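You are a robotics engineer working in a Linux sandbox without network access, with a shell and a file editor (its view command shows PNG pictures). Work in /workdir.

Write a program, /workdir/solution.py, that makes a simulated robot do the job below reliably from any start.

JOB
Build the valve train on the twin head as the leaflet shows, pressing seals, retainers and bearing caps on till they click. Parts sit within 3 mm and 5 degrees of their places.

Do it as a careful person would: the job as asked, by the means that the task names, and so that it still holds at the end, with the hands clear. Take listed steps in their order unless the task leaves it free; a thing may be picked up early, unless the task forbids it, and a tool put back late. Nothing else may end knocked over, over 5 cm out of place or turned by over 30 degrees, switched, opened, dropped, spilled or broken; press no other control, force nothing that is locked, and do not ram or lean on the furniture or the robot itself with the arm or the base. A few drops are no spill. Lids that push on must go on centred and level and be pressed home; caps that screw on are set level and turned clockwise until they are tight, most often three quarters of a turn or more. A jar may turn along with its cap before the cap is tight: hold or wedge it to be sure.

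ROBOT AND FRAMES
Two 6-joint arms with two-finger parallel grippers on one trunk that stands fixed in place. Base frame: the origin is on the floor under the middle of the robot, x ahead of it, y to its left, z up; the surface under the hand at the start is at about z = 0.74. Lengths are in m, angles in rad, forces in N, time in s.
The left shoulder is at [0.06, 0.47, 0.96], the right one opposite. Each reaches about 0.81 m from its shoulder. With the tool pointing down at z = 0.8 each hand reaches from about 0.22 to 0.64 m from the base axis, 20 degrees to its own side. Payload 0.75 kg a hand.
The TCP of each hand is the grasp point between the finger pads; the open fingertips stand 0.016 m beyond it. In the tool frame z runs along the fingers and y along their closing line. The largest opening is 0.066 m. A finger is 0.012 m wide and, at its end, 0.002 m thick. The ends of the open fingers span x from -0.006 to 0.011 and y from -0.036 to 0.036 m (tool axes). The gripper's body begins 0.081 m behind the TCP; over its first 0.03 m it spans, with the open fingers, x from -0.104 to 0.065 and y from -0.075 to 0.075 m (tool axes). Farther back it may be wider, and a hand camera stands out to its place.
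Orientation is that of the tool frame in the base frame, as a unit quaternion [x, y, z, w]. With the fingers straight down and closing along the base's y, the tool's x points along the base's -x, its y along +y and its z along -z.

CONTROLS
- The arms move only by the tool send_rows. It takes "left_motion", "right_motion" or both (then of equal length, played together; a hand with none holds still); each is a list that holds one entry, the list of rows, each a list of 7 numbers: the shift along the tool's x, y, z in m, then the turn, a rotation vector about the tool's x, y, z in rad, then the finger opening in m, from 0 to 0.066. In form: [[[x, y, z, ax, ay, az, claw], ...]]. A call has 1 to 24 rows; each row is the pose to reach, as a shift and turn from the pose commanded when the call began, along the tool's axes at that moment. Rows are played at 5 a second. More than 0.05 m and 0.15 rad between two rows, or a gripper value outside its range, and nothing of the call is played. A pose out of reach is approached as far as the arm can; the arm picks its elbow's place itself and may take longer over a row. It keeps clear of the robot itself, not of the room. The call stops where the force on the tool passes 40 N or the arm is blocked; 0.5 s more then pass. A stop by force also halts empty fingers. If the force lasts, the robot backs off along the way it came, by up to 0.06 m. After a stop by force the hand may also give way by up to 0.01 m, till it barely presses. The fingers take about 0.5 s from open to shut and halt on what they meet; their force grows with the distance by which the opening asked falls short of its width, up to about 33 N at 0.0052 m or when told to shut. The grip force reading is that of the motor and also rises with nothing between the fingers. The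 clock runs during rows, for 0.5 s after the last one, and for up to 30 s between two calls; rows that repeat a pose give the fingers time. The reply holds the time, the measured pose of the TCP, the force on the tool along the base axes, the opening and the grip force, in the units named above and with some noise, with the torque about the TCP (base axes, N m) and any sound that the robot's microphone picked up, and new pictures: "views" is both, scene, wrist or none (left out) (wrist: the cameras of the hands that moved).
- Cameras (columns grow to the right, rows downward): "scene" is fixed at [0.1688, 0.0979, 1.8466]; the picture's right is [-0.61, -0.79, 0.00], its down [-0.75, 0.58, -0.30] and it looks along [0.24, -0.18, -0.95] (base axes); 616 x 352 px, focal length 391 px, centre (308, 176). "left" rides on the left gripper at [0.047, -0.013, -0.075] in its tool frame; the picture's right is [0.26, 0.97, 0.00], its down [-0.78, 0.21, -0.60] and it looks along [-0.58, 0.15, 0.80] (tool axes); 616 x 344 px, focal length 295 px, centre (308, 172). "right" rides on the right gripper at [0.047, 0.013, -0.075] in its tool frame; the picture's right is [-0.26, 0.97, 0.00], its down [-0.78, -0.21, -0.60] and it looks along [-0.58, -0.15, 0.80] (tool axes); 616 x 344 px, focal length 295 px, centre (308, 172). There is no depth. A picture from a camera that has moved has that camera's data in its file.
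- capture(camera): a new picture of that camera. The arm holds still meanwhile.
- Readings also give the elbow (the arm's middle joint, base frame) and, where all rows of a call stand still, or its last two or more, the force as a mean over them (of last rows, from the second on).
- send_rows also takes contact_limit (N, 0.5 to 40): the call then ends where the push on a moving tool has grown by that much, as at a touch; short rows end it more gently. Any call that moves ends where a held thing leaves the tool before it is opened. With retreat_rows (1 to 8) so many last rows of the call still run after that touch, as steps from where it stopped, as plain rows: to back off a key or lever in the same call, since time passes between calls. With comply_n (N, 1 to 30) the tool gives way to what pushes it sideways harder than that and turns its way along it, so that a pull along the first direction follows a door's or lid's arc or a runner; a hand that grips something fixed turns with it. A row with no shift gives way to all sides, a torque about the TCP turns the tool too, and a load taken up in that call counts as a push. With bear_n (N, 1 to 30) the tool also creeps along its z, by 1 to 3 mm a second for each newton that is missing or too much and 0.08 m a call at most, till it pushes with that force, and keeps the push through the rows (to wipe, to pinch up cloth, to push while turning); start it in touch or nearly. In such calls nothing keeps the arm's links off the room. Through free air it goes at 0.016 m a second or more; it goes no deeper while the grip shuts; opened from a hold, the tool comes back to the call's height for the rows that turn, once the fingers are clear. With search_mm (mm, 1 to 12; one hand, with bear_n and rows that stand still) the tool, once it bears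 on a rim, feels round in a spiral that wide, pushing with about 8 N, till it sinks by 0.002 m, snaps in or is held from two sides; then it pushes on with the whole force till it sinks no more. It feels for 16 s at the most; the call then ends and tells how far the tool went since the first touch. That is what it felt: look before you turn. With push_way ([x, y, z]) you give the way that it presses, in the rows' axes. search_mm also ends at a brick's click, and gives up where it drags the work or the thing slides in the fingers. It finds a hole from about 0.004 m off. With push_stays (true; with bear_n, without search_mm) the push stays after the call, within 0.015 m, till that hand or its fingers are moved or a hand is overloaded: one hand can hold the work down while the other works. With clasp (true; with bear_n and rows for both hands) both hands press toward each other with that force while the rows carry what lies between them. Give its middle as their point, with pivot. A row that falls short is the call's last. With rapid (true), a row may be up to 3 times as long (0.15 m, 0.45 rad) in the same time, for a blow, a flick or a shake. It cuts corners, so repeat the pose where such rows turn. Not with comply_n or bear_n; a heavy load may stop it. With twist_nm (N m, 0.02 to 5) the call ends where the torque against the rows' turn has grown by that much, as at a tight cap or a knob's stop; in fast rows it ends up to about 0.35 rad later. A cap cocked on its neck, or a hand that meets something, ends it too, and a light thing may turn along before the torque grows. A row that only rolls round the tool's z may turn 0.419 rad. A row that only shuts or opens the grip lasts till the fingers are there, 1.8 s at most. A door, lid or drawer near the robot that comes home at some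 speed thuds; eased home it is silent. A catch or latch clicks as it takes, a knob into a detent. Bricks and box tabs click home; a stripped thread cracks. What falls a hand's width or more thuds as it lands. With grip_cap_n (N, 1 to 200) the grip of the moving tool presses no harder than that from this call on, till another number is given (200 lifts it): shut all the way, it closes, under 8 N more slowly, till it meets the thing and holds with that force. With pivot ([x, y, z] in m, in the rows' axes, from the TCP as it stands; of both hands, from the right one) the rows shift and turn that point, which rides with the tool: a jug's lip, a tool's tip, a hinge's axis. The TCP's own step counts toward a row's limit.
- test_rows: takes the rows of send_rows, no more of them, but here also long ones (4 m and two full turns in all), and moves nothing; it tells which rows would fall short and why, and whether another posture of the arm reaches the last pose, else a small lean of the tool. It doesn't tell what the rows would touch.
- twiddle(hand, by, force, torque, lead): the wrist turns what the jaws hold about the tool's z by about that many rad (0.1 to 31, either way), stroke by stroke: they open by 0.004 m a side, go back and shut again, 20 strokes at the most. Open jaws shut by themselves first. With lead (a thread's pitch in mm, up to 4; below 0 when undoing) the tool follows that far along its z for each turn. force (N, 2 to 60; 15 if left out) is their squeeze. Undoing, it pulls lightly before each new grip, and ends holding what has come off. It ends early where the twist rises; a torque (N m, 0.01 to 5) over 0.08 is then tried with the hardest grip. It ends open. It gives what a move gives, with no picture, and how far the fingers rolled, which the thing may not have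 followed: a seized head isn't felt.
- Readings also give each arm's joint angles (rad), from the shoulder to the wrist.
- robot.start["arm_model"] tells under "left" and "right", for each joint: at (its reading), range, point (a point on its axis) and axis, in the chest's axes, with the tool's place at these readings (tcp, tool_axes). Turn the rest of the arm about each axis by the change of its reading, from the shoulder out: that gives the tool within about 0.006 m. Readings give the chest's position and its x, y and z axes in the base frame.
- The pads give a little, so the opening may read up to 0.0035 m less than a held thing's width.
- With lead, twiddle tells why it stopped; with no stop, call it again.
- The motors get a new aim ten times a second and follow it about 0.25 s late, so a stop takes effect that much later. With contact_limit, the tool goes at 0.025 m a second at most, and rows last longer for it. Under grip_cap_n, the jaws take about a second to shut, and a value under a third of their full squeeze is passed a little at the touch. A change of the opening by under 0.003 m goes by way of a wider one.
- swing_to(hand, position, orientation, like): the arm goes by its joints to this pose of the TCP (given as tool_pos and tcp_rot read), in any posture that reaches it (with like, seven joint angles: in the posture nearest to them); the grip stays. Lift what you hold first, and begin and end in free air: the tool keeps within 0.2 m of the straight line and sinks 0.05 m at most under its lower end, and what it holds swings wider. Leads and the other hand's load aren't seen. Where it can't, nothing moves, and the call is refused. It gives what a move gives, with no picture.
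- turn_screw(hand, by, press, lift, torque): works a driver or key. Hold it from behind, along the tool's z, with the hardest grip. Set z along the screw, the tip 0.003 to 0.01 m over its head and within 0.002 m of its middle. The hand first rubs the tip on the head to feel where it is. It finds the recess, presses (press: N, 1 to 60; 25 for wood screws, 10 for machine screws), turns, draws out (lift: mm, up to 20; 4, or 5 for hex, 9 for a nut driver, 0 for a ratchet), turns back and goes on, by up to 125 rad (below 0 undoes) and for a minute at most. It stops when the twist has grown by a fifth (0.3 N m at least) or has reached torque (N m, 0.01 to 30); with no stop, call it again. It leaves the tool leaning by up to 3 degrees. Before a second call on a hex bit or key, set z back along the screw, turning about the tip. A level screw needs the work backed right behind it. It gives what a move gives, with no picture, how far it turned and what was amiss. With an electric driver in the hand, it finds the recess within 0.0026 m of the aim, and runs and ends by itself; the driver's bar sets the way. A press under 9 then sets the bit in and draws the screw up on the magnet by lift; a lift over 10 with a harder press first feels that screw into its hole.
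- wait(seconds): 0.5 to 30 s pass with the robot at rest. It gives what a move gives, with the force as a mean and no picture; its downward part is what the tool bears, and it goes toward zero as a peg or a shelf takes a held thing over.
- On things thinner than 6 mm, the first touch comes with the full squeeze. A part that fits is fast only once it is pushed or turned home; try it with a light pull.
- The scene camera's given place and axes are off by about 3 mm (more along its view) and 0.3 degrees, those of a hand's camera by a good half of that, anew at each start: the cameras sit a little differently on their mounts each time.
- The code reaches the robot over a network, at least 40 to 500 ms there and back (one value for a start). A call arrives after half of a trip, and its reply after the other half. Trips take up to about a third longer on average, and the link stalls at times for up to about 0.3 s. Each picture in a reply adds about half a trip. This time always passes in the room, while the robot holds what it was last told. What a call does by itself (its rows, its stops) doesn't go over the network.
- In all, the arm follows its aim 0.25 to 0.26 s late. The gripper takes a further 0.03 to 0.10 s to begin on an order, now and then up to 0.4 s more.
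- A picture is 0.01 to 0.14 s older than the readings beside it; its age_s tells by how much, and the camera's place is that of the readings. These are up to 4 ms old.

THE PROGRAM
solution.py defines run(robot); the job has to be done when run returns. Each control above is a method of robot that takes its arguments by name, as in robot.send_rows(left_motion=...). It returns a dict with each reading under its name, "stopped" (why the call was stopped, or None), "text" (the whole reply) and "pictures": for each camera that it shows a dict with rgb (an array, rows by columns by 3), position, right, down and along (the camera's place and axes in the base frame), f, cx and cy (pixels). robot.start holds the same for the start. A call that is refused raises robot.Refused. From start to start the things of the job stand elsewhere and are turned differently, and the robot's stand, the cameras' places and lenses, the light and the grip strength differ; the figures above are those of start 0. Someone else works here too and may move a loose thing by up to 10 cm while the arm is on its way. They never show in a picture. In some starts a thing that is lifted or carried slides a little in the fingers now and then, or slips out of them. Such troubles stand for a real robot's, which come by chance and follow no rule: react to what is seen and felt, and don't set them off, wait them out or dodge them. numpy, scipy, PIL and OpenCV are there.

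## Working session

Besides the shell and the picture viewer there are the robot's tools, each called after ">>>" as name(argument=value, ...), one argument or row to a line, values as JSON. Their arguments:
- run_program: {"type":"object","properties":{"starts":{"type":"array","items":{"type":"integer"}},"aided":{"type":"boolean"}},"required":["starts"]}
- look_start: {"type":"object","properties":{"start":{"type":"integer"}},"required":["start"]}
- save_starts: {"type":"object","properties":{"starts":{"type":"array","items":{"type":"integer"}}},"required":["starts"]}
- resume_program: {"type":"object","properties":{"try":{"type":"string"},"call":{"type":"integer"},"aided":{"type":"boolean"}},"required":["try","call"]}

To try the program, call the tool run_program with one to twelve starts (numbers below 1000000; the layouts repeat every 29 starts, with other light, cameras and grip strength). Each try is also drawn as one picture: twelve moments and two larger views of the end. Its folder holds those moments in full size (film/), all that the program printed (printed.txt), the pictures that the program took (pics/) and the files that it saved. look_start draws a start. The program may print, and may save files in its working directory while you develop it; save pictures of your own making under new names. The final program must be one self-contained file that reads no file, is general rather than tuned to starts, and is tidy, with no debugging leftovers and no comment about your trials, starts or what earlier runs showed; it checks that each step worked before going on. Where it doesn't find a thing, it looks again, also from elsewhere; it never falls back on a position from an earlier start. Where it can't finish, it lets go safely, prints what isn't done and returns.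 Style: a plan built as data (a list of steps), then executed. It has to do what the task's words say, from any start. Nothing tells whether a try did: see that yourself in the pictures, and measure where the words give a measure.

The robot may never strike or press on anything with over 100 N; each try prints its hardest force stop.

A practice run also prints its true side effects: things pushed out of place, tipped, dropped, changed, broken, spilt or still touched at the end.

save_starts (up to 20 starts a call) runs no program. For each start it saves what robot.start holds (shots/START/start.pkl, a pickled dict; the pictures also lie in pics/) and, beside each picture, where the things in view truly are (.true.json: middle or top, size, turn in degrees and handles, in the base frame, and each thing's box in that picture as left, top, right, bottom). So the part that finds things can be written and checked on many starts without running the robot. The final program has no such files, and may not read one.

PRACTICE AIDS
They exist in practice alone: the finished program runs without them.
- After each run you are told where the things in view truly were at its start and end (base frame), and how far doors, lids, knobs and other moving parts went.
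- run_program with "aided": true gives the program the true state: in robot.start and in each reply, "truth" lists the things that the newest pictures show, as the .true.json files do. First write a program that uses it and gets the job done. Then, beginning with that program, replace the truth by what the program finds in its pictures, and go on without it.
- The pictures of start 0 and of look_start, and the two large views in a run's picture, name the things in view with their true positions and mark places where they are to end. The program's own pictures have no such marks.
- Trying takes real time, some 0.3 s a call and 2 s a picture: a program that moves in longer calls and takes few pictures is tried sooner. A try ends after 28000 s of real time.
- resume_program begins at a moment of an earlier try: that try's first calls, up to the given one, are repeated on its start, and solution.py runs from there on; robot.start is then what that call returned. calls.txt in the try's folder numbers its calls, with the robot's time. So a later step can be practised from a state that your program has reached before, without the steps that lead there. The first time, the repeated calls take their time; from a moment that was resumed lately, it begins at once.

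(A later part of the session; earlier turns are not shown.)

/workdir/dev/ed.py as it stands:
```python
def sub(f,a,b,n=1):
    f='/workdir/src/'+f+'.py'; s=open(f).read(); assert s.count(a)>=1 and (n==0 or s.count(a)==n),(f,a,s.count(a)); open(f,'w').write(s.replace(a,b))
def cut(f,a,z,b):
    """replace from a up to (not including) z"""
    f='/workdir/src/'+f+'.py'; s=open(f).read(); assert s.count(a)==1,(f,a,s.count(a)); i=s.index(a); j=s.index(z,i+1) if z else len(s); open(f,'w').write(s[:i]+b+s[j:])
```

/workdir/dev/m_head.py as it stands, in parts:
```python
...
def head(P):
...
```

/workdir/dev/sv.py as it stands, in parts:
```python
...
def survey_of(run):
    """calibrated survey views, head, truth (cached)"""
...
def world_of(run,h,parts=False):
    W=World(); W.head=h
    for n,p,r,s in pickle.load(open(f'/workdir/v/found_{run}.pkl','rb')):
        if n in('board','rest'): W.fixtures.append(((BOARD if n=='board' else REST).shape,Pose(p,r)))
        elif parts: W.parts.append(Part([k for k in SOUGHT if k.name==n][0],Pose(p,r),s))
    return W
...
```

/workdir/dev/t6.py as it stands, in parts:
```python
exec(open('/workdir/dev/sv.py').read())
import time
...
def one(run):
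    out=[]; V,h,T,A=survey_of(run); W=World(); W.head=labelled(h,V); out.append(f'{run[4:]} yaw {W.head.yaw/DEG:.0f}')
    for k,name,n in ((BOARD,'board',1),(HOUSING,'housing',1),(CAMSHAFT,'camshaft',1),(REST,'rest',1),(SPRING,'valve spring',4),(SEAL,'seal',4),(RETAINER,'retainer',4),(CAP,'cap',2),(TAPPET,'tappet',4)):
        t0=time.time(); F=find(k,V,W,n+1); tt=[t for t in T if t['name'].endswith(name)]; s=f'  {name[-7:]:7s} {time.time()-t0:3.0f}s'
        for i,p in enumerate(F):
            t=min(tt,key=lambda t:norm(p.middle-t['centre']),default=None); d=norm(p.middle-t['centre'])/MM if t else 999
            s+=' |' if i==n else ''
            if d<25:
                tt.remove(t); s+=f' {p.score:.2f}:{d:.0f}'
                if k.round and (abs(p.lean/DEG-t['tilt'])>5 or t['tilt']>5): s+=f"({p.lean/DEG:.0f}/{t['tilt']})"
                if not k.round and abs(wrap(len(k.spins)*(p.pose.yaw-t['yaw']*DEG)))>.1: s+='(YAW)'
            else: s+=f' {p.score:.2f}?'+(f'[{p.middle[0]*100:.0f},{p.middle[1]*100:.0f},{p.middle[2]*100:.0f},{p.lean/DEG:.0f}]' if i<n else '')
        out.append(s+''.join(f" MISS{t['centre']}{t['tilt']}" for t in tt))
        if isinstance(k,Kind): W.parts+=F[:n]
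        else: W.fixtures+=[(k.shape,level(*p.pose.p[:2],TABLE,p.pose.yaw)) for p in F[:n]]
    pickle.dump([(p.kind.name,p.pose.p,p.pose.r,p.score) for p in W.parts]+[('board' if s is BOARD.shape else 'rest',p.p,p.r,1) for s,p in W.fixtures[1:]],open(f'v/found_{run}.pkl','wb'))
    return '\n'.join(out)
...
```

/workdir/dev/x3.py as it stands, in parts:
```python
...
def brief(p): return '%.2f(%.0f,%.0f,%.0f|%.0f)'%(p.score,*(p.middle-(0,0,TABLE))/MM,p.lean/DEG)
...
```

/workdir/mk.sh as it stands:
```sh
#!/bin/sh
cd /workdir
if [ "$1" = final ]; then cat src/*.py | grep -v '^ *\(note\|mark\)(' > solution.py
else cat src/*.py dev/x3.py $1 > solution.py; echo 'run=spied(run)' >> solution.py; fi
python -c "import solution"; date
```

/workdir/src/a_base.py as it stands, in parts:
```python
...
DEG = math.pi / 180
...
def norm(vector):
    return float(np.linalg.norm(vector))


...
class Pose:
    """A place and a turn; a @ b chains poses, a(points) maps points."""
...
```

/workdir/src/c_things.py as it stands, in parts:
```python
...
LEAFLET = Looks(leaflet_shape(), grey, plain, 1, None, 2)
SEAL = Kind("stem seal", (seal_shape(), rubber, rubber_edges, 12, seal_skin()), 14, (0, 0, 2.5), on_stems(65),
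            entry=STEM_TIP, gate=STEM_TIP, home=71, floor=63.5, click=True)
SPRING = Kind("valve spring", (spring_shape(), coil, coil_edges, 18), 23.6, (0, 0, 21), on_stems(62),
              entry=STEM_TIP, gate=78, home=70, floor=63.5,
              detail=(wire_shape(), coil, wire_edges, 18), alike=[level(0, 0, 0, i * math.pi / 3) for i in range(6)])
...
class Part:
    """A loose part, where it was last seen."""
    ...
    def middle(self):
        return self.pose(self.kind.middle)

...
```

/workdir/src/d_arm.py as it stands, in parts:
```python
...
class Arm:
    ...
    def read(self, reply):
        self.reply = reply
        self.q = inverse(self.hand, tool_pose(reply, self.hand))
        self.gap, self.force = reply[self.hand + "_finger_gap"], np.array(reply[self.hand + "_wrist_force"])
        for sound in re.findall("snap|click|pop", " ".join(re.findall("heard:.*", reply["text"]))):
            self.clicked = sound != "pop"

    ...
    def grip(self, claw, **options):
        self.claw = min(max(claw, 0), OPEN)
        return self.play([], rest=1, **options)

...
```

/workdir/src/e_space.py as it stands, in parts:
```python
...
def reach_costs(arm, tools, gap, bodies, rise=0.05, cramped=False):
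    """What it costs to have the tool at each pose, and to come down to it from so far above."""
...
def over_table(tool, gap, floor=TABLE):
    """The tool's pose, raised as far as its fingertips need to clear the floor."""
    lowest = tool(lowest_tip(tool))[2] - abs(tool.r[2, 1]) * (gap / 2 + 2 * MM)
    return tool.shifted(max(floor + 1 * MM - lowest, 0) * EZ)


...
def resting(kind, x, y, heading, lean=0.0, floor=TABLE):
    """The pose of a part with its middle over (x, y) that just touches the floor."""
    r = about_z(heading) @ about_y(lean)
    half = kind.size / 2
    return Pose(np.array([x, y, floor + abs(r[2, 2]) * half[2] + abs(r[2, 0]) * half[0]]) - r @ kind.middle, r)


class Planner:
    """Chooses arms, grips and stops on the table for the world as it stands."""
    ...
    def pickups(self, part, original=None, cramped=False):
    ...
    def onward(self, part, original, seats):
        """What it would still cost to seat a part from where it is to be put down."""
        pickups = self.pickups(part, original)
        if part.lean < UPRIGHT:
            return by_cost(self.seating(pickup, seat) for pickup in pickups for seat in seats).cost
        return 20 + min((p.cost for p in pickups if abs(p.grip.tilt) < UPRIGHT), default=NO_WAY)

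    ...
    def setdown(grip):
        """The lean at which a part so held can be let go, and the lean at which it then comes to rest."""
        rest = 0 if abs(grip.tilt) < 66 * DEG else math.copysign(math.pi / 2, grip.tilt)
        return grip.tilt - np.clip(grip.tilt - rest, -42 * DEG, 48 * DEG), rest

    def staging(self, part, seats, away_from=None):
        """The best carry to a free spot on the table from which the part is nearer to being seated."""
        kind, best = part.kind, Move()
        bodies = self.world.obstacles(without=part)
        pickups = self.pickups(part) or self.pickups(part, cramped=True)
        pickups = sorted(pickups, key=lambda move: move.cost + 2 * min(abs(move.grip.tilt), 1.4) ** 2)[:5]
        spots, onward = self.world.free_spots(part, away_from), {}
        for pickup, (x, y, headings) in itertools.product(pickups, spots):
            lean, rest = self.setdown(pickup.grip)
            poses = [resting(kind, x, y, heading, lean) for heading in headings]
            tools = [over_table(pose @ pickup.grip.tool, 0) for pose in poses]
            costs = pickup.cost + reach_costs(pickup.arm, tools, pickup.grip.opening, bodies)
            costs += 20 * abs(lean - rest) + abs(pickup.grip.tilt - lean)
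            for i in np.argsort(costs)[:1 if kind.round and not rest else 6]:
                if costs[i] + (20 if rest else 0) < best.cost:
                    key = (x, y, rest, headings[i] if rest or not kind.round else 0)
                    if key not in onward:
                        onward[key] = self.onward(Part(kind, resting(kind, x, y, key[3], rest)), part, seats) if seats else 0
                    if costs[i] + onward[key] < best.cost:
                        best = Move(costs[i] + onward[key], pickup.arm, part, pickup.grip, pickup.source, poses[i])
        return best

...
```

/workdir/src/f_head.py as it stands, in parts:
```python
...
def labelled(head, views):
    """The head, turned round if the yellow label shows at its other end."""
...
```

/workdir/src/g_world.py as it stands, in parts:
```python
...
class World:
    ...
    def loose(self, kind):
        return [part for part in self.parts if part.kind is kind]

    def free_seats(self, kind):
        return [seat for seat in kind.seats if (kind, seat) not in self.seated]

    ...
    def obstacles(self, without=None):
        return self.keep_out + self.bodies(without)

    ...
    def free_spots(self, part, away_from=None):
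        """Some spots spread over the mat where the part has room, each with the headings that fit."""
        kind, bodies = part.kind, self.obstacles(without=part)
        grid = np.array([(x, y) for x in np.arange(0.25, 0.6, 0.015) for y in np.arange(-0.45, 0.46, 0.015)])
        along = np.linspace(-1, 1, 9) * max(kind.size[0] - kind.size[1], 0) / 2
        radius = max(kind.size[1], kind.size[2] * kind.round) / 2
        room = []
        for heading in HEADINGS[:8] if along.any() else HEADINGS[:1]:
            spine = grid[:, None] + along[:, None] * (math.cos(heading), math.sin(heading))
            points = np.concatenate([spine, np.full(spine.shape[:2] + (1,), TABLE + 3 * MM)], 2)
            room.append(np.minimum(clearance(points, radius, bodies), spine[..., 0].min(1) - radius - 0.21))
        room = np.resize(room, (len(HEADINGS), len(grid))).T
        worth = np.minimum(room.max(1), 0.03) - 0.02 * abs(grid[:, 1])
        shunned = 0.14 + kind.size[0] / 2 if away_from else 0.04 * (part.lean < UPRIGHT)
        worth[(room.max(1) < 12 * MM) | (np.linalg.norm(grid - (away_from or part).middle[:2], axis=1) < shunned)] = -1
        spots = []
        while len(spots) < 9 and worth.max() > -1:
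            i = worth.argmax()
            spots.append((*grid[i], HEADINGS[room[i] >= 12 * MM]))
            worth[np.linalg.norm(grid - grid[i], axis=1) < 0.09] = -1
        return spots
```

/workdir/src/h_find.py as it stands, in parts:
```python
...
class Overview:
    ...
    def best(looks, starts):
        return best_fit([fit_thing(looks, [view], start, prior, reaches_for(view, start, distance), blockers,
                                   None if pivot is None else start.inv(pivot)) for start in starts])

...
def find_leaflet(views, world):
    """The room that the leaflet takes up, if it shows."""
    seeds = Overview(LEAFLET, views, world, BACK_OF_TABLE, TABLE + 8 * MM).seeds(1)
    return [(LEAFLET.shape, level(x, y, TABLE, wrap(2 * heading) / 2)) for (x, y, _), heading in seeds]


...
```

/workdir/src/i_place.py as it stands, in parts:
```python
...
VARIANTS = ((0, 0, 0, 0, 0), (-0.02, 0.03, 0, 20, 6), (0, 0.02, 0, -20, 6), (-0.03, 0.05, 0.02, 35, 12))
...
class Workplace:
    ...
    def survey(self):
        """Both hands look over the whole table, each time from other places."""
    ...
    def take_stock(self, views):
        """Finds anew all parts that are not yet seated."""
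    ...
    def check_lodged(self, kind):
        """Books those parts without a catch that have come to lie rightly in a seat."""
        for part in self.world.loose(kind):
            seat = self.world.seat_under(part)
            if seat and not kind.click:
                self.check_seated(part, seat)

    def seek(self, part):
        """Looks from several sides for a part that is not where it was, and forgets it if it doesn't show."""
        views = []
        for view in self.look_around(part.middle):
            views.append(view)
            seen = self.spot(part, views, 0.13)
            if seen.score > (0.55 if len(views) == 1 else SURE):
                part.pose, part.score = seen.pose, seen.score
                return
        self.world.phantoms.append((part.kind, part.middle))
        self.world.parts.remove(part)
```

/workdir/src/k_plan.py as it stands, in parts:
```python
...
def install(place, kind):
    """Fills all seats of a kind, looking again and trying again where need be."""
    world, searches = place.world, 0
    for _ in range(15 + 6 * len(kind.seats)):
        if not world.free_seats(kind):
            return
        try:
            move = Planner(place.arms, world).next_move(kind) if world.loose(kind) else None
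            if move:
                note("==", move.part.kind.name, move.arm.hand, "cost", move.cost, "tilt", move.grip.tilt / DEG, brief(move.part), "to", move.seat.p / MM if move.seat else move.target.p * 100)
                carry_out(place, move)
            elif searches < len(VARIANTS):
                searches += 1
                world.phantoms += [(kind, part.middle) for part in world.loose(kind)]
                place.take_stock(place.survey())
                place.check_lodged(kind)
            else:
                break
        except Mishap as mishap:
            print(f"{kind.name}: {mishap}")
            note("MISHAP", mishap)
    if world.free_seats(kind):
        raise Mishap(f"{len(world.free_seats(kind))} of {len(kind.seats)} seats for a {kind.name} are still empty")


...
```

```bash
cd /workdir && export OMP_NUM_THREADS=1 && python - <<'E'
s=open('dev/t6.py').read()
s=s.replace("W.head=labelled(h,V);","W.head=labelled(h,V); W.keep_out+=find_leaflet(V,W);").replace("for s,p in W.fixtures[1:]]","for s,p in W.fixtures]+[('leaflet',p.p,p.r,1) for s,p in W.keep_out[1:]]")
s=s.replace("        out.append(s+''.join(f\" MISS{t['centre']}{t['tilt']}\" for t in tt))","        s+=''.join(f\" MISS{t['centre']}{t['tilt']}\" for t in tt)\n        if 'MISS' in s or 'YAW' in s or k is SPRING or any(p.score<.5 for p in F[:n]) and isinstance(k,Kind) or any(p.score>.4 for p in F[n:]): out.append(s)")
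open('dev/t6.py','w').write(s)
s=open('dev/sv.py').read()
s=s.replace("        elif parts:","        elif n=='leaflet': W.keep_out.append((LEAFLET.shape,Pose(p,r)))\n        elif parts:")
open('dev/sv.py','w').write(s)
E
time python dev/t6.py
```

```text
start0 yaw -90
  amshaft   6s 0.46:3 | 0.32?
  rest      3s 0.94:4 | 0.91?
   spring   3s 0.69:5 0.68:5 0.67:5 0.49:5
  cap       3s 0.63:4 0.53:5 | 0.46?
start11 yaw -90
  amshaft   6s 0.32:4
  rest      3s 0.75?[45,-36,76,2] | 0.71?
   spring   2s 0.72:1 0.71:3 0.64:7 0.58:4
  seal      1s 0.69:6 0.63?[32,-4,75,0] 0.43:2(156/180) 0.31:7(91/90)
  cap       3s 0.57?[56,-28,75,1] 0.55?[35,-15,75,0] | 0.41?
  tappet    2s 0.85:4 0.75:3 0.74:7(17/21) 0.67:3 | 0.45?
start19 yaw -90
  amshaft   6s 0.44:2 | 0.20?
  rest      3s 0.86?[44,-45,76,0] | 0.81?
   spring   2s 0.75:1 0.75:4 0.69:4 0.65:4
  etainer   2s 0.77:2 0.66:1 0.63:6 0.21?[20,38,75,0] | 0.20? MISS[0.344, -0.021, 0.745]0
  cap       3s 0.65:1 0.61:2 | 0.45?
start23 yaw -90
  amshaft   6s 0.20?[53,-38,77,1] | 0.15:8
  rest      3s 0.84?[44,-36,75,0] | 0.67?
   spring   3s 0.72:8 0.61:6(89/90) 0.59:7 0.51:9(87/90)
  cap       3s 0.54?[38,-20,75,0] 0.45?[72,-37,75,1] | 0.32?
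start19 yaw -90
  amshaft   7s 0.43:4 | 0.19?
  rest      3s 0.88?[44,-44,75,0] | 0.84?
   spring   2s 0.73:2 0.71:4 0.69:5 0.63:4
  etainer   2s 0.79:3 0.67:2 0.62:5 0.25?[20,-36,75,0] | 0.21? MISS[0.344, -0.021, 0.745]0
  cap       4s 0.63:2 0.60:4 | 0.43?
start1 yaw -91
  board     2s 0.87:13 | 0.62?
  amshaft   6s 0.49:9 | 0.20?
  rest      3s 0.85:8 | 0.81?
   spring   2s 0.77:8 0.69:17 0.62:15 0.51:13
start13 yaw -90
  amshaft   6s 0.26:4
  rest      3s 0.85?[46,-30,76,0] | 0.56?
   spring   3s 0.72:3 0.65:3 0.63:9(86/65) 0.49:3
  cap       3s 0.65?[61,-8,75,1] 0.46?[72,-20,75,1] | 0.39?
  tappet    2s 0.83:3 0.82:2 0.82:2 0.78:3 | 0.52?
start17 yaw -90
  amshaft   7s 0.31:15
  rest      3s 0.92:5 | 0.73?
   spring   3s 0.77:5 0.70:2 0.70:6 0.69:2
  cap       3s 0.60:6 0.43:5 | 0.32?
start18 yaw -90
  amshaft   7s 0.32:1 | 0.22?
  rest      3s 0.91:1 | 0.79?
   spring   3s 0.76:1 0.76:3 0.75:2 0.60:5(74/90)
  seal      4s 0.78:3 0.68:4 0.62:4 0.35:5(90/90)
start20 yaw -90
  amshaft   7s 0.35:10 | 0.17?
  rest      3s 0.69?[41,-30,75,0] | 0.65?
   spring   3s 0.85:11 0.76:12 0.69:10 0.68:10
start21 yaw -90
  amshaft   7s 0.40:5
  rest      3s 0.89?[39,-37,76,0] | 0.69?
   spring   3s 0.77:5 0.76:3 0.76:2 0.74:3
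  seal      2s 0.69:3 0.60:4 0.22:9(91/90) 0.22:6(91/90)
  tappet    2s 0.89:5 0.87:4 0.80:3 0.75:4 | 0.54?
start22 yaw -90
  amshaft   7s 0.24:6
  rest      3s 0.96?[39,-40,76,0] | 0.79?
   spring   2s 0.75:3 0.62:2 0.61:1 0.60:1
start28 yaw -89
  amshaft   7s 0.46:1 | 0.22?
  rest      3s 0.81?[44,-41,76,0] | 0.78?
   spring   3s 0.73:5 0.72:2 0.63:6 0.51:6(88/90)
  etainer   2s 0.87:4 0.75:6 0.59:6(30/25) 0.42:4(180/0) | 0.15?
  cap       3s 0.64?[52,-34,75,0] 0.54?[68,-24,75,1] | 0.43?
  tappet    2s 0.80:6 0.74:4 0.67:4 0.63:3 | 0.46?
start3 yaw -90
  rest      3s 0.90?[44,-37,75,0] | 0.76?
   spring   3s 0.73:6 0.70:9 0.67:9 0.56:6
  cap       4s 0.81?[49,-22,75,1] 0.62?[58,-26,75,0] | 0.47?
start4 yaw -89
  amshaft   6s 0.30:17
  rest      3s 0.95?[41,-39,75,0] | 0.77?
   spring   3s 0.77:15 0.75:15 0.66:9 0.64:14
  tappet    2s 0.73:12(16/18) 0.65:9(15/15) 0.64:8 0.63:9 | 0.48?
start6 yaw -91
  amshaft   6s 0.25:7 | 0.15?
  rest      3s 0.92?[39,-30,76,0] | 0.76?
   spring   2s 0.75:5 0.74:6 0.60:2(86/90) 0.54:1
start9 yaw -91
  amshaft   6s 0.43:7 | 0.19?
  rest      3s 0.82?[48,-40,76,0] | 0.66?
   spring   3s 0.76:5 0.70:3 0.64:2 0.64:4(88/90)
  cap       3s 0.43?[73,-33,75,1] 0.38?[59,-19,75,1]
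  tappet    2s 0.90:3 0.83:4 0.82:1 0.70:4 | 0.44?
real	4m12.562s
user	7m52.885s
sys	0m8.362s
```

```bash
cd /workdir && export OMP_NUM_THREADS=1 && python - <<'E'
exec(open('/workdir/dev/ed.py').read())
sub('k_plan','''            elif searches < len(VARIANTS):
                searches += 1
                world.phantoms += [(kind, part.middle) for part in world.loose(kind)]
                place.take_stock(place.survey())
                place.check_lodged(kind)
            else:
                break
''','''            elif searches:
                searches.pop(0)(kind)
                place.check_lodged(kind)
            else:
                break
''')
sub('k_plan','world, searches = place.world, 0','world, searches = place.world, [place.look_closer, place.look_everywhere] * len(VARIANTS)')
sub('k_plan','range(15 + 6 * len(kind.seats))','range(20 + 6 * len(kind.seats))')
sub('i_place','''        self.world.parts.remove(part)
''','''        self.world.parts.remove(part)

    def look_closer(self, kind):
        for part in self.world.loose(kind):
            self.seek(part)

    def look_everywhere(self, kind):
        """Takes stock anew, mistrusting what has been taken for this kind so far."""
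        self.world.phantoms += [(kind, part.middle) for part in self.world.loose(kind)]
        self.take_stock(self.survey())
''')
E
./mk.sh && timeout 560 python dev/t_plan.py 2>&1 | cut -c1-330
```

```text
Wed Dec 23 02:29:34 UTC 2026
start0: | seal r4:0 r13:1 l20:1 l13:3 | spri l13:0 l20:1 l32:5 >l-12:0 r4:0 | reta r4:1 r13:1 l13:2 r20:3 | hous r13:1 | tapp r4:1 l13:2 l20:3 l32:6 | cams r13:1 | cap r4:0 >r20:1 l13:0 [18s]
start11: | seal r4:1 l13:3 >l49:4 r4:1 NONE['0.43(575,91,6|156)'] | spri r4:0 l13:0 l20:1 l32:5 | reta r13:1 l13:2 l20:3 l32:5 | hous r4:1 | tapp l13:2 l20:2 l32:7 >l40:3 r4:1 | cams r13:1 | cap r4:0 >r4:1 l13:1 [21s]
start19: | seal r4:1 l13:1 r13:1 r20:4 | spri r4:0 l13:1 l26:3 l32:5 | reta r4:1 l20:1 l26:4 >l-25:2 r4:1 | hous r4:1 | tapp r13:2 r4:2 l20:3 l26:4 | cams r4:0 | cap r4:0 r13:1 [16s]
start23: | seal *iner0.61(602,-9,5|0)Cr48:3 r4:1 r4:1 l13:3 l20:4 | spri l13:0 l26:2 >l-42:2 r4:0 >l51:3 r4:0 | reta r4:1 r13:1 l26:3 l32:5 | hous r13:1 | tapp r4:1 l20:3 r32:6 >l40:3 r4:1 | cams r13:1 | cap r13:1 >r40:2 l13:1 [25s]
start19: | seal r4:1 l13:1 r13:1 r20:4 | spri r4:0 l13:1 l26:3 l32:5 | reta r4:1 l13:1 l26:4 r13:3 | hous r4:1 | tapp r13:2 r4:2 l20:3 l26:4 | cams r4:0 | cap r4:0 r13:1 [19s]
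start1: | seal r13:1 r4:1 r4:1 l4:1 | spri r4:0 l13:0 l20:1 l26:3 | reta r4:1 l13:1 l20:1 l26:3 | hous r4:1 | tapp l13:2 l20:2 l26:4 >l-12:2 r4:1 | cams r4:0 | cap r4:0 r26:3 [17s]
start13: | seal >Cr13:4 l4:1 r13:1 l13:1 l20:1 | spri r4:0 l4:0 l13:1 >l-47:4 r13:0 | reta l4:1 r4:1 l13:2 l20:3 | hous r20:2 | tapp l4:1 l13:2 l20:2 l32:6 | cams r20:1 | cap >r26:2 r4:0 >Cr-37:3 l4:0 [30s]
start17: | seal l13:1 l20:1 l26:3 >l140:23 >l-43:5 l4:1 | spri l4:0 l4:0 l20:1 l13:1 | reta l4:1 r4:1 l20:2 l13:2 | hous r13:1 | tapp l4:2 l4:2 r4:1 l20:2 | cams r13:1 | cap r13:0 l4:0 [25s]
start18: | seal l4:2 l13:3 l4:3 >l94:22 >r-43:4 l4:1 | spri l4:0 l4:0 l13:1 l32:5 | reta l13:1 l4:1 l4:2 l13:2 | hous r20:2 | tapp l4:1 l4:1 l4:2 l20:3 | cams r26:3 | cap r4:1 >r26:4 l4:0 [23s]
start20: | seal l4:1 l13:1 l13:1 >l-135:29 >l63:8 r20:2 | spri l4:0 r4:0 l4:0 l13:1 | reta l4:1 r13:1 l13:2 l4:2 | hous >r32:7 l4:0 | tapp l4:1 l4:2 l13:2 l26:3 | cams r13:1 | cap r4:0 >r20:1 l4:0 [29s]
start21: | seal l4:3 l4:3 >l-44:5 l13:1 >l49:7 l26:3 | spri l4:0 l13:0 l13:0 r13:1 | reta l13:1 r4:1 l4:2 >l48:3 l13:1 | hous >Cr-12:3 r4:0 | tapp l4:1 l13:2 r4:1 l20:3 | cams r4:0 | cap r4:1 r13:1 [26s]
start22: | seal r4:1 l13:1 l26:3 >l4:3 r4:1 | spri r4:0 l13:0 r26:2 l26:3 | reta r13:1 r4:1 r13:1 l32:5 | hous r4:1 | tapp l20:2 l26:3 r26:5 >l-12:2 r4:1 | cams r4:0 | cap r4:0 r13:0 [23s]
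start28: | seal *ppet0.67(573,-22,12|1)Cr20:2 l13:1 r13:1 l20:1 >l4:3 r4:0 | spri r4:0 l13:0 l20:1 >l46:2 r4:0 | reta l13:2 l20:1 r20:4 >l140:24 >r55:5 r4:1 | hous r13:1 | tapp l13:2 r4:1 r32:6 >l48:3 r4:1 | cams r13:1 | cap r4:0 >r26:2 l13:0 [36s]
start3: | seal r4:1 r13:1 l13:1 l20:1 | spri l13:0 l20:1 l32:5 >l40:4 r4:0 | reta r4:1 r4:1 l20:1 l13:2 | hous r13:1 | tapp l13:2 l20:3 l32:6 >l13:2 r4:1 | cams r13:1 | cap r4:0 >r-25:1 l13:1 [25s]
start4: | seal l20:2 l13:3 >l-12:3 r4:1 >l-12:3 r4:1 | spri r20:1 l13:0 l20:2 l32:5 | reta r4:1 l13:2 l26:4 >l-12:1 r4:1 | hous r4:1 | tapp r4:1 r4:1 l13:2 l26:4 | cams r4:0 | cap r4:0 r20:4 [24s]
start6: | seal r13:1 l13:1 l13:2 l4:2 | spri l4:0 l4:0 r32:5 >l52:5 r4:0 | reta l4:1 l13:1 r4:1 l4:1 | hous r13:1 | tapp l4:1 l13:2 l13:2 l26:3 | cams >r40:2 r13:1 | cap r4:0 >r4:1 l4:0 [18s]
start9: | seal r4:0 l20:4 >l4:3 r4:1 >l4:3 r4:1 | spri r4:0 l26:2 l32:5 >l50:3 r4:0 | reta r4:1 r13:1 l26:3 l32:5 | hous r4:1 | tapp l26:4 l32:7 >l4:1 r4:1 >r32:3 r4:1 | cams r4:0 | cap r4:1 r26:3 [27s]
```

```bash
cd /workdir && export OMP_NUM_THREADS=1 && cat > dev/t_p2.py <<'E'
exec(open('/workdir/dev/sv.py').read())
run='008_start11'; V,h,T,A=survey_of(run); W=world_of(run,labelled(h,V),True)
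p=[p for p in W.loose(SEAL) if p.lean>2][0]
print([brief(q) for q in W.parts if norm(q.middle-p.middle)<.1], W.head.p, W.keep_out[1][1].p)
for lean in (156,180):
    if lean==180: p.pose=resting(SEAL,*p.middle[:2],0,math.pi)
    P=Planner(A,W); K=P.pickups(p); print(lean,[(m.arm.hand,round(m.grip.tilt/DEG),round(m.cost,1)) for m in K]); m=P.staging(p,W.free_seats(SEAL)); print(m.cost)
E
python dev/t_p2.py
```

```text
['0.58(531,164,23|0)', '0.43(575,91,6|156)', '0.70(619,122,5|0)', '0.67(589,52,12|0)'] [ 0.47 -0.05  0.74] [0.8  0.05 0.74]
156 [('left', -145, np.float64(5.2))]
inf
180 [('left', 140, np.float64(3.2)), ('left', 148, np.float64(0.5)), ('left', -145, np.float64(0.4))]
inf
```

```bash
cd /workdir && export OMP_NUM_THREADS=1 && cat >> dev/t_p2.py <<'E'
S=W.free_spots(p); bodies=W.obstacles(without=p)
for k in K:
  lean,rest=P.setdown(k.grip); o=[]
  for x,y,H in S:
    poses=[resting(SEAL,x,y,a,lean) for a in H]; tools=[over_table(q@k.grip.tool,0) for q in poses]; c=reach_costs(k.arm,tools,k.grip.opening,bodies)
    i=c.argmin(); o.append(f'({x:.2f},{y:.2f}) {c[i]:.1f}/{P.onward(Part(SEAL,resting(SEAL,x,y,H[i],rest)),p,W.free_seats(SEAL)):.0f}')
  print(round(k.grip.tilt/DEG),o)
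E
python dev/t_p2.py | tail -3
```

```text
140 ['(0.25,0.00) 0.8/inf', '(0.58,0.00) inf/inf', '(0.34,0.02) 1.5/inf', '(0.25,-0.09) 0.6/inf', '(0.37,-0.09) 1.5/inf', '(0.58,-0.09) inf/inf', '(0.25,0.09) 0.8/inf', '(0.25,-0.18) 0.5/inf', '(0.58,-0.18) inf/inf']
148 ['(0.25,0.00) 0.7/inf', '(0.58,0.00) inf/inf', '(0.34,0.02) 1.3/inf', '(0.25,-0.09) 0.6/inf', '(0.37,-0.09) 1.5/inf', '(0.58,-0.09) inf/inf', '(0.25,0.09) 0.8/inf', '(0.25,-0.18) 0.5/inf', '(0.58,-0.18) inf/inf']
-145 ['(0.25,0.00) 0.7/inf', '(0.58,0.00) inf/inf', '(0.34,0.02) 2.0/inf', '(0.25,-0.09) 0.7/inf', '(0.37,-0.09) 1.4/inf', '(0.58,-0.09) inf/inf', '(0.25,0.09) 0.7/inf', '(0.25,-0.18) 2.7/inf', '(0.58,-0.18) inf/inf']
```

```bash
cd /workdir && export OMP_NUM_THREADS=1 && python - <<'E'
exec(open('/workdir/dev/ed.py').read())
sub('e_space','''        spots, onward = self.world.free_spots(part, away_from), {}
        for pickup, (x, y, headings) in itertools.product(pickups, spots):
            lean,''','''        spots, onward = self.world.free_spots(part, away_from), {}
        for (rank, (x, y, headings)), pickup in itertools.product(enumerate(spots), pickups):
            if rank >= 9 and best.cost < self.DETOUR + 2:
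                break
            lean,''')
sub('g_world','len(spots) < 9 and','len(spots) < 24 and')
sub('g_world','"""Some spots spread over the mat where the part has room, each with the headings that fit."""','"""Spots spread over the mat where the part has room, the middle ones first, each with the headings that fit."""')
E
./mk.sh && timeout 560 python dev/t_plan.py 11 17 18 20 21 2>&1 | cut -c1-330
```

```text
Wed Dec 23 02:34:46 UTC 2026
start11: | seal r4:1 l13:3 >l-145:31 >l-43:4 r13:1 >l49:4 r4:1 | spri r4:0 l13:0 l20:1 l32:5 | reta r13:1 l13:2 l20:3 l32:5 | hous r4:1 | tapp l13:2 l20:2 l32:7 >l40:3 r4:1 | cams r13:1 | cap r4:0 >r4:1 l13:1 [25s]
start17: | seal l13:1 l20:1 l26:3 >l140:23 >l48:3 l4:0 | spri l4:0 l4:0 l20:1 l13:1 | reta l4:1 r4:1 l20:2 l13:2 | hous r13:1 | tapp l4:2 l4:2 r4:1 l20:2 | cams r13:1 | cap r13:0 l4:0 [25s]
start18: | seal l4:2 l13:3 l4:3 >l-102:21 >l-43:3 l4:1 | spri l4:0 l4:0 l13:1 l32:5 | reta l13:1 l4:1 l4:2 l13:2 | hous r20:2 | tapp l4:1 l4:1 l4:2 l20:3 | cams r26:3 | cap r4:1 >r26:4 l4:0 [21s]
start20: | seal l4:1 l13:1 l13:1 >l140:23 >l-43:3 r4:1 | spri l4:0 r4:0 l4:0 l13:1 | reta l4:1 r13:1 l13:2 l4:2 | hous >r32:7 l4:0 | tapp l4:1 l4:2 l13:2 l26:3 | cams r13:1 | cap r4:0 >r20:1 l4:0 [26s]
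start21: | seal l4:3 l4:3 >l-44:5 l13:1 >l49:7 l26:3 | spri l4:0 l13:0 l13:0 r13:1 | reta l13:1 r4:1 l4:2 >l48:3 l13:1 | hous >Cr-12:3 r4:0 | tapp l4:1 l13:2 r4:1 l20:3 | cams r4:0 | cap r4:1 r13:1 [21s]
```

>>> run_program(
  starts=[17,9,13,21],
  aided=true,
)

```text
start 17: the program ran to its end; ended at 634 s after 319 calls; force stops 0; side effects: vt spring2 is still touched; picture: runs/016_start17/film.png
truly, at the start (base frame, m): blue valve spring middle [0.589, 0.113, 0.758], turned 53.0 degrees; bucket tappet middle [0.308, 0.499, 0.752], turned -10.0 degrees; blue valve spring middle [0.525, 0.127, 0.758], turned -153.0 degrees; blue valve spring middle [0.227, 0.364, 0.758], turned 77.0 degrees; bucket tappet middle [0.264, 0.039, 0.752], turned 120.0 degrees; cam housing middle [0.305, -0.281, 0.764], turned -91.0 degrees; camshaft middle [0.601, -0.403, 0.756], turned 111.0 degrees; stem seal middle [0.699, 0.269, 0.746], turned 128.0 degrees; spring retainer middle [0.523, 0.062, 0.745], turned 144.0 degrees; stem seal middle [0.527, 0.148, 0.746], turned -15.0 degrees; spring retainer middle [0.297, -0.019, 0.745], turned -8.0 degrees; stem seal middle [0.664, 0.225, 0.746], turned 134.0 degrees; spring retainer middle [0.512, 0.226, 0.751], turned -80.0 degrees; bearing cap middle [0.573, -0.117, 0.749], turned 48.0 degrees; bearing cap middle [0.286, -0.079, 0.749], turned 105.0 degrees; kitting board middle [0.395, 0.3, 0.743], turned -90.0 degrees
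truly, at the end (base frame, m): blue valve spring middle [0.425, -0.063, 0.82], turned 21.0 degrees; bucket tappet middle [0.308, 0.499, 0.752], turned -10.0 degrees; blue valve spring middle [0.425, 0.063, 0.82], turned -167.0 degrees; bucket tappet middle [0.302, 0.107, 0.752], turned -111.0 degrees; blue valve spring middle [0.102, 0.323, 0.845], turned -46.0 degrees; bucket tappet middle [0.265, 0.177, 0.756], turned 86.0 degrees; blue valve spring middle [0.425, 0.021, 0.82], turned 137.0 degrees; bucket tappet middle [0.264, 0.039, 0.752], turned 120.0 degrees; cam housing middle [0.305, -0.281, 0.764], turned -91.0 degrees; camshaft middle [0.601, -0.403, 0.756], turned 111.0 degrees; stem seal middle [0.425, 0.021, 0.812], turned -119.0 degrees; stem seal middle [0.425, -0.063, 0.812], turned 54.0 degrees; spring retainer middle [0.523, 0.062, 0.745], turned 144.0 degrees; stem seal middle [0.425, 0.063, 0.812], turned 149.0 degrees; spring retainer middle [0.297, -0.019, 0.745], turned -8.0 degrees; stem seal middle [0.425, -0.021, 0.812], turned 89.0 degrees
Done: press the four stem seals on, green side up, till they click
valve spring: a move was refused (row 1 steps farther than a row can; nothing moved)
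valve spring: a move was refused (row 1 steps farther than a row can; nothing moved)
valve spring: it is not where it was seen
valve spring: it is not where it was seen
Giving up: 1 of 4 seats for a valve spring are still empty
Not done: set the four valve springs over the stems
Not done: press the four spring retainers on till they click
Not done: set the cam housing on its dowels
Not done: put the four tappets in, closed side up
Not done: lay the camshaft in, its sprocket at the label's end
Not done: press the two bearing caps on till they click

start 9: the program ran to its end; ended at 1426 s after 711 calls; force stops 1, the hardest at 40 N; side effects: none; picture: runs/016_start9/film.png
truly, at the start (base frame, m): blue valve spring middle [0.474, 0.389, 0.758], turned -33.0 degrees; bucket tappet middle [0.426, 0.21, 0.758], turned -168.0 degrees; blue valve spring middle [0.284, 0.32, 0.752], turned 82.0 degrees; bucket tappet middle [0.615, -0.057, 0.752], turned -89.0 degrees; blue valve spring middle [0.534, 0.235, 0.764], turned 102.0 degrees; bucket tappet middle [0.373, 0.296, 0.758], turned 164.0 degrees; blue valve spring middle [0.374, -0.166, 0.758], turned -61.0 degrees; bucket tappet middle [0.493, 0.116, 0.758], turned -11.0 degrees; cam housing middle [0.341, -0.348, 0.764], turned 104.0 degrees; camshaft middle [0.488, -0.383, 0.77], turned -106.0 degrees; stem seal middle [0.422, 0.166, 0.752], turned -88.0 degrees; spring retainer middle [0.634, 0.137, 0.745], turned 37.0 degrees; stem seal middle [0.496, 0.279, 0.752], turned -71.0 degrees; spring retainer middle [0.348, -0.006, 0.745], turned -31.0 degrees; stem seal middle [0.351, 0.041, 0.746], turned -118.0 degrees; spring retainer middle [0.584, -0.112, 0.745], turned 30.0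 degrees
truly, at the end (base frame, m): bucket tappet middle [0.475, -0.121, 0.838], turned -75.0 degrees; cam housing middle [0.475, -0.1, 0.846], turned 90.0 degrees; camshaft middle [0.475, -0.106, 0.863], turned -90.0 degrees; bearing cap middle [0.475, -0.198, 0.872], turned 90.0 degrees; bearing cap middle [0.721, -0.354, 0.749], turned 148.0 degrees; camshaft rest middle [0.487, -0.378, 0.755], turned -106.0 degrees; kitting board middle [0.449, 0.175, 0.743], turned -90.0 degrees
Done: press the four stem seals on, green side up, till they click
Done: set the four valve springs over the stems
Done: press the four spring retainers on till they click
Done: set the cam housing on its dowels
Done: put the four tappets in, closed side up
Done: lay the camshaft in, its sprocket at the label's end
bearing cap: it has slipped out of the fingers
bearing cap: it is not where it was seen
bearing cap: it is not where it was seen
bearing cap: the fingers did not close on it
bearing cap: the fingers did not close on it
bearing cap: the fingers did not close on it
bearing cap: the fingers did not close on it
bearing cap: it is not where it was seen
bearing cap: it is not where it was seen
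bearing cap: the fingers did not close on it
bearing cap: the fingers did not close on it
Giving up: 1 of 2 seats for a bearing cap are still empty
Not done: press the two bearing caps on till they click

start 13: the program ran to its end; ended at 1295 s after 629 calls; force stops 0; side effects: none; picture: runs/016_start13/film.png
truly, at the start (base frame, m): blue valve spring middle [0.339, 0.373, 0.764], turned 85.0 degrees; bucket tappet middle [0.477, 0.402, 0.758], turned 13.0 degrees; blue valve spring middle [0.462, 0.15, 0.758], turned 0.0 degrees; bucket tappet middle [0.623, 0.129, 0.752], turned -166.0 degrees; blue valve spring middle [0.355, -0.083, 0.758], turned -33.0 degrees; bucket tappet middle [0.324, 0.47, 0.752], turned 10.0 degrees; blue valve spring middle [0.434, 0.336, 0.764], turned -42.0 degrees; bucket tappet middle [0.557, 0.271, 0.758], turned 75.0 degrees; cam housing middle [0.328, -0.265, 0.764], turned 80.0 degrees; camshaft middle [0.475, -0.281, 0.77], turned -116.0 degrees; stem seal middle [0.608, 0.323, 0.746], turned 28.0 degrees; spring retainer middle [0.523, 0.19, 0.751], turned 11.0 degrees; stem seal middle [0.627, 0.2, 0.746], turned 28.0 degrees; spring retainer middle [0.596, 0.459, 0.745], turned -26.0 degrees; stem seal middle [0.562, -0.047, 0.746], turned -113.0 degrees; spring retainer middle [0.321, 0.009, 0.745], turned -45.0 degrees
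truly, at the end (base frame, m): bucket tappet middle [0.475, -0.063, 0.839], turned 161.0 degrees; bucket tappet middle [0.475, 0.021, 0.839], turned -143.0 degrees; bucket tappet middle [0.475, -0.021, 0.838], turned 59.0 degrees; cam housing middle [0.475, 0.0, 0.846], turned -90.0 degrees; camshaft middle [0.475, -0.006, 0.863], turned -90.0 degrees; bearing cap middle [0.475, -0.098, 0.872], turned -89.0 degrees; bearing cap middle [0.475, 0.098, 0.872], turned -90.0 degrees; kitting board middle [0.445, 0.3, 0.743], turned -90.0 degrees; camshaft rest middle [0.475, -0.278, 0.755], turned -116.0 degrees
Done: press the four stem seals on, green side up, till they click
Done: set the four valve springs over the stems
Done: press the four spring retainers on till they click
Done: set the cam housing on its dowels
Done: put the four tappets in, closed side up
camshaft: it is not home in its seat
Done: lay the camshaft in, its sprocket at the label's end
Done: press the two bearing caps on till they click

start 21: the program ran to its end; ended at 586 s after 195 calls; force stops 0; side effects: none; picture: runs/016_start21/film.png
truly, at the start (base frame, m): blue valve spring middle [0.509, 0.064, 0.758], turned 88.0 degrees; bucket tappet middle [0.285, 0.33, 0.758], turned -53.0 degrees; blue valve spring middle [0.529, 0.228, 0.758], turned 76.0 degrees; bucket tappet middle [0.456, 0.201, 0.758], turned -11.0 degrees; blue valve spring middle [0.559, 0.093, 0.758], turned -11.0 degrees; bucket tappet middle [0.511, 0.282, 0.752], turned -120.0 degrees; blue valve spring middle [0.213, -0.002, 0.758], turned -167.0 degrees; bucket tappet middle [0.522, -0.14, 0.752], turned -21.0 degrees; cam housing middle [0.25, -0.291, 0.764], turned -94.0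 degrees; camshaft middle [0.39, -0.375, 0.77], turned -103.0 degrees; spring retainer middle [0.208, 0.2, 0.749], turned 92.0 degrees; stem seal middle [0.357, 0.203, 0.752], turned 7.0 degrees; spring retainer middle [0.275, 0.033, 0.745], turned 11.0 degrees; stem seal middle [0.39, 0.383, 0.747], turned -6.0 degrees; spring retainer middle [0.367, 0.44, 0.745], turned -33.0 degrees; stem seal middle [0.382, 0.107, 0.747], turned -7.0 degrees
truly, at the end (base frame, m): blue valve spring middle [0.509, 0.064, 0.758], turned 88.0 degrees; bucket tappet middle [0.285, 0.33, 0.758], turned -53.0 degrees; blue valve spring middle [0.529, 0.228, 0.758], turned 76.0 degrees; bucket tappet middle [0.456, 0.201, 0.758], turned -11.0 degrees; blue valve spring middle [0.559, 0.093, 0.758], turned -11.0 degrees; bucket tappet middle [0.511, 0.282, 0.752], turned -120.0 degrees; blue valve spring middle [0.213, -0.002, 0.758], turned -167.0 degrees; bucket tappet middle [0.522, -0.14, 0.752], turned -21.0 degrees; cam housing middle [0.25, -0.291, 0.764], turned -94.0 degrees; camshaft middle [0.39, -0.375, 0.77], turned -103.0 degrees; stem seal middle [0.375, -0.029, 0.812], turned -107.0 degrees; spring retainer middle [0.208, 0.2, 0.749], turned 92.0 degrees; stem seal middle [0.375, 0.013, 0.812], turned 14.0 degrees; spring retainer middle [0.275, 0.033, 0.745], turned 11.0 degrees; stem seal middle [0.375, -0.071, 0.812], turned -168.0 degrees; spring retainer middle [0.367, 0.44, 0.745], turned -33.0 degrees
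stem seal: it has gone from between the fingers
stem seal: it is not where it was seen
stem seal: it is not where it was seen
stem seal: it is not where it was seen
stem seal: it is not where it was seen
stem seal: it is not where it was seen
stem seal: it is not where it was seen
stem seal: it is not where it was seen
stem seal: it is not where it was seen
Giving up: 1 of 4 seats for a stem seal are still empty
Not done: press the four stem seals on, green side up, till they click
Not done: set the four valve springs over the stems
Not done: press the four spring retainers on till they click
Not done: set the cam housing on its dowels
Not done: put the four tappets in, closed side up
Not done: lay the camshaft in, its sprocket at the label's end
Not done: press the two bearing caps on till they click
```

```bash
cd /workdir; cat > dev/nt.sh <<'E'
#!/bin/sh
# run from to [pattern]
awk -v a=$2 -v b=$3 '{n=substr($1,2)+0} n>=a && n<=b' /workdir/runs/$(echo $1 | sed 's/_/_start/')/notes.txt | grep -E "${4:-.}" | sed -E 's/ +/ /g; s/\[ /[/g; s/ [0-9]+s\]/]/' | cut -c1-${5:-170}
E
chmod +x dev/nt.sh; dev/nt.sh 016_17 0 999 '==|MISH|AST|REFUS|stock valve|spot.*\|(9|1[0-9][0-9])' | tail -32
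```

```text
[14] stock valve spring 0.78(584,113,17|0) 0.72(225,365,18|0) 0.72(519,127,17|1) 0.66(267,281,24|0)
[14] == stem seal left cost 0.72 tilt 13.0 0.66(330,-21,6|0) to [-21. 0. 65.]
[37] == stem seal left cost 1.35 tilt 20.0 0.66(659,224,6|0) to [21. 0. 65.]
[65] == stem seal left cost 2.77 tilt 26.0 0.67(693,267,6|0) to [63. 0. 65.]
[89] == stem seal left cost 23.06 tilt 140.0 0.52(521,148,6|180) to [56.5 35.2 74.7]
[91] spot 0.52(521,148,6|180) -> 0.55(520,147,10|178)
[104] == stem seal left cost 2.62 tilt 48.0 0.55(565,345,7|90) to [56.5 25.5 74. ]
[105] spot 0.55(565,345,7|90) -> 0.48(567,349,6|91)
[116] == stem seal left cost 0.49 tilt 4.0 0.48(565,255,6|0) to [-63. 0. 65.]
[140] == valve spring left cost 0.1 tilt 4.0 0.72(518,126,17|1) to [-63. 0. 62.]
[172] == valve spring left cost 0.32 tilt 4.0 0.66(267,281,24|0) to [-21. 0. 62.]
[198] == valve spring left cost 0.77 tilt 20.0 0.78(585,113,17|0) to [63. 0. 62.]
[228] == valve spring left cost 1.48 tilt 13.0 0.72(225,365,18|0) to [21. 0. 62.]
[235] REFUSED send_rows row 1 steps farther than a row can; nothing moved
[241] REFUSED send_rows row 1 steps farther than a row can; nothing moved
[246] REFUSED send_rows row 1 steps farther than a row can; nothing moved
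[249] MISHAP a move was refused (row 1 steps farther than a row can; nothing moved)
[253] REFUSED send_rows row 1 steps farther than a row can; nothing moved
[253] MISHAP a move was refused (row 1 steps farther than a row can; nothing moved)
[267] stock valve spring 0.36(420,46,79|0)
[267] == valve spring left cost 0.34 tilt 13.0 0.36(420,46,79|0) to [21. 0. 62.]
[268] spot 0.36(420,46,79|0) -> 0.17(421,43,74|90)
[268] ASTRAY it is not where it was seen
[285] stock valve spring
[297] stock valve spring 0.30(419,6,95|1)
[297] == valve spring left cost 0.31 tilt 13.0 0.30(419,6,95|1) to [21. 0. 62.]
[298] ASTRAY it is not where it was seen
[315] stock valve spring
```

```bash
cd /workdir && dev/nt.sh 016_21 0 999 '==|MISH|AST|REFUS|stock stem|spot|mouth' | tail -48
```

```text
[116] spot 0.22(377,98,7|91) -> 0.44(380,107,9|90)
[116] == stem seal left cost 20.82 tilt 94.3 0.44(380,107,9|90) to [49.8 40.5 74.7]
[117] spot 0.44(380,107,9|90) -> 0.24(378,100,7|92)
[117] ASTRAY it is not where it was seen
[118] spot 0.44(380,107,9|90) -> 0.46(378,109,7|92)
[119] spot 0.44(380,107,9|90) -> 0.41(378,109,7|92)
[119] == stem seal left cost 22.06 tilt 95.99 0.41(378,109,7|92) to [49.8 40.5 74.7]
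[120] spot 0.41(378,109,7|92) -> 0.25(378,100,7|90)
[120] ASTRAY it is not where it was seen
[121] spot 0.41(378,109,7|92) -> 0.40(379,109,8|92)
[122] spot 0.41(378,109,7|92) -> 0.40(380,109,7|86)
[122] == stem seal left cost 21.59 tilt 90.08 0.40(380,109,7|86) to [40.8 42. 74.7]
[123] spot 0.40(380,109,7|86) -> 0.23(378,100,7|90)
[123] ASTRAY it is not where it was seen
[124] spot 0.40(380,109,7|86) -> 0.34(375,109,7|91)
[125] spot 0.40(380,109,7|86) -> 0.34(375,109,7|91)
[127] spot 0.40(380,109,7|86) -> 0.36(378,109,6|96)
[127] == stem seal left cost 22.21 tilt 99.73 0.36(378,109,6|96) to [49.8 40.5 74.7]
[128] spot 0.36(378,109,6|96) -> 0.28(378,99,7|90)
[128] ASTRAY it is not where it was seen
[129] spot 0.36(378,109,6|96) -> 0.37(379,109,8|91)
[130] spot 0.36(378,109,6|96) -> 0.38(379,109,8|90)
[130] == stem seal left cost 21.54 tilt 94.37 0.38(379,109,8|90) to [49.8 40.5 74.7]
[131] spot 0.38(379,109,8|90) -> 0.24(378,100,7|90)
[131] ASTRAY it is not where it was seen
[132] spot 0.38(379,109,8|90) -> 0.38(379,109,8|91)
[133] spot 0.38(379,109,8|90) -> 0.38(379,109,8|86)
[133] == stem seal left cost 21.39 tilt 89.91 0.38(379,109,8|86) to [40.8 42. 74.7]
[134] spot 0.38(379,109,8|86) -> 0.25(378,99,7|91)
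[134] ASTRAY it is not where it was seen
[135] spot 0.38(379,109,8|86) -> 0.36(380,109,8|88)
[136] spot 0.38(379,109,8|86) -> 0.33(379,109,8|85)
[138] spot 0.38(379,109,8|86) -> 0.35(378,109,7|95)
[138] == stem seal left cost 22.18 tilt 99.09 0.35(378,109,7|95) to [49.8 40.5 74.7]
[139] spot 0.35(378,109,7|95) -> 0.24(378,100,7|90)
[139] ASTRAY it is not where it was seen
[140] spot 0.35(378,109,7|95) -> 0.37(378,109,7|93)
[141] spot 0.35(378,109,7|95) -> 0.36(378,109,7|93)
[141] == stem seal left cost 22.3 tilt 97.07 0.36(378,109,7|93) to [49.8 40.5 74.7]
[142] spot 0.36(378,109,7|93) -> 0.23(378,100,7|91)
[142] ASTRAY it is not where it was seen
[143] spot 0.36(378,109,7|93) -> 0.31(379,109,8|92)
[144] spot 0.36(378,109,7|93) -> 0.33(375,109,7|92)
[146] spot 0.36(378,109,7|93) -> 0.33(379,109,8|92)
[159] stock stem seal
[171] stock stem seal
[183] stock stem seal
[195] stock stem seal
```

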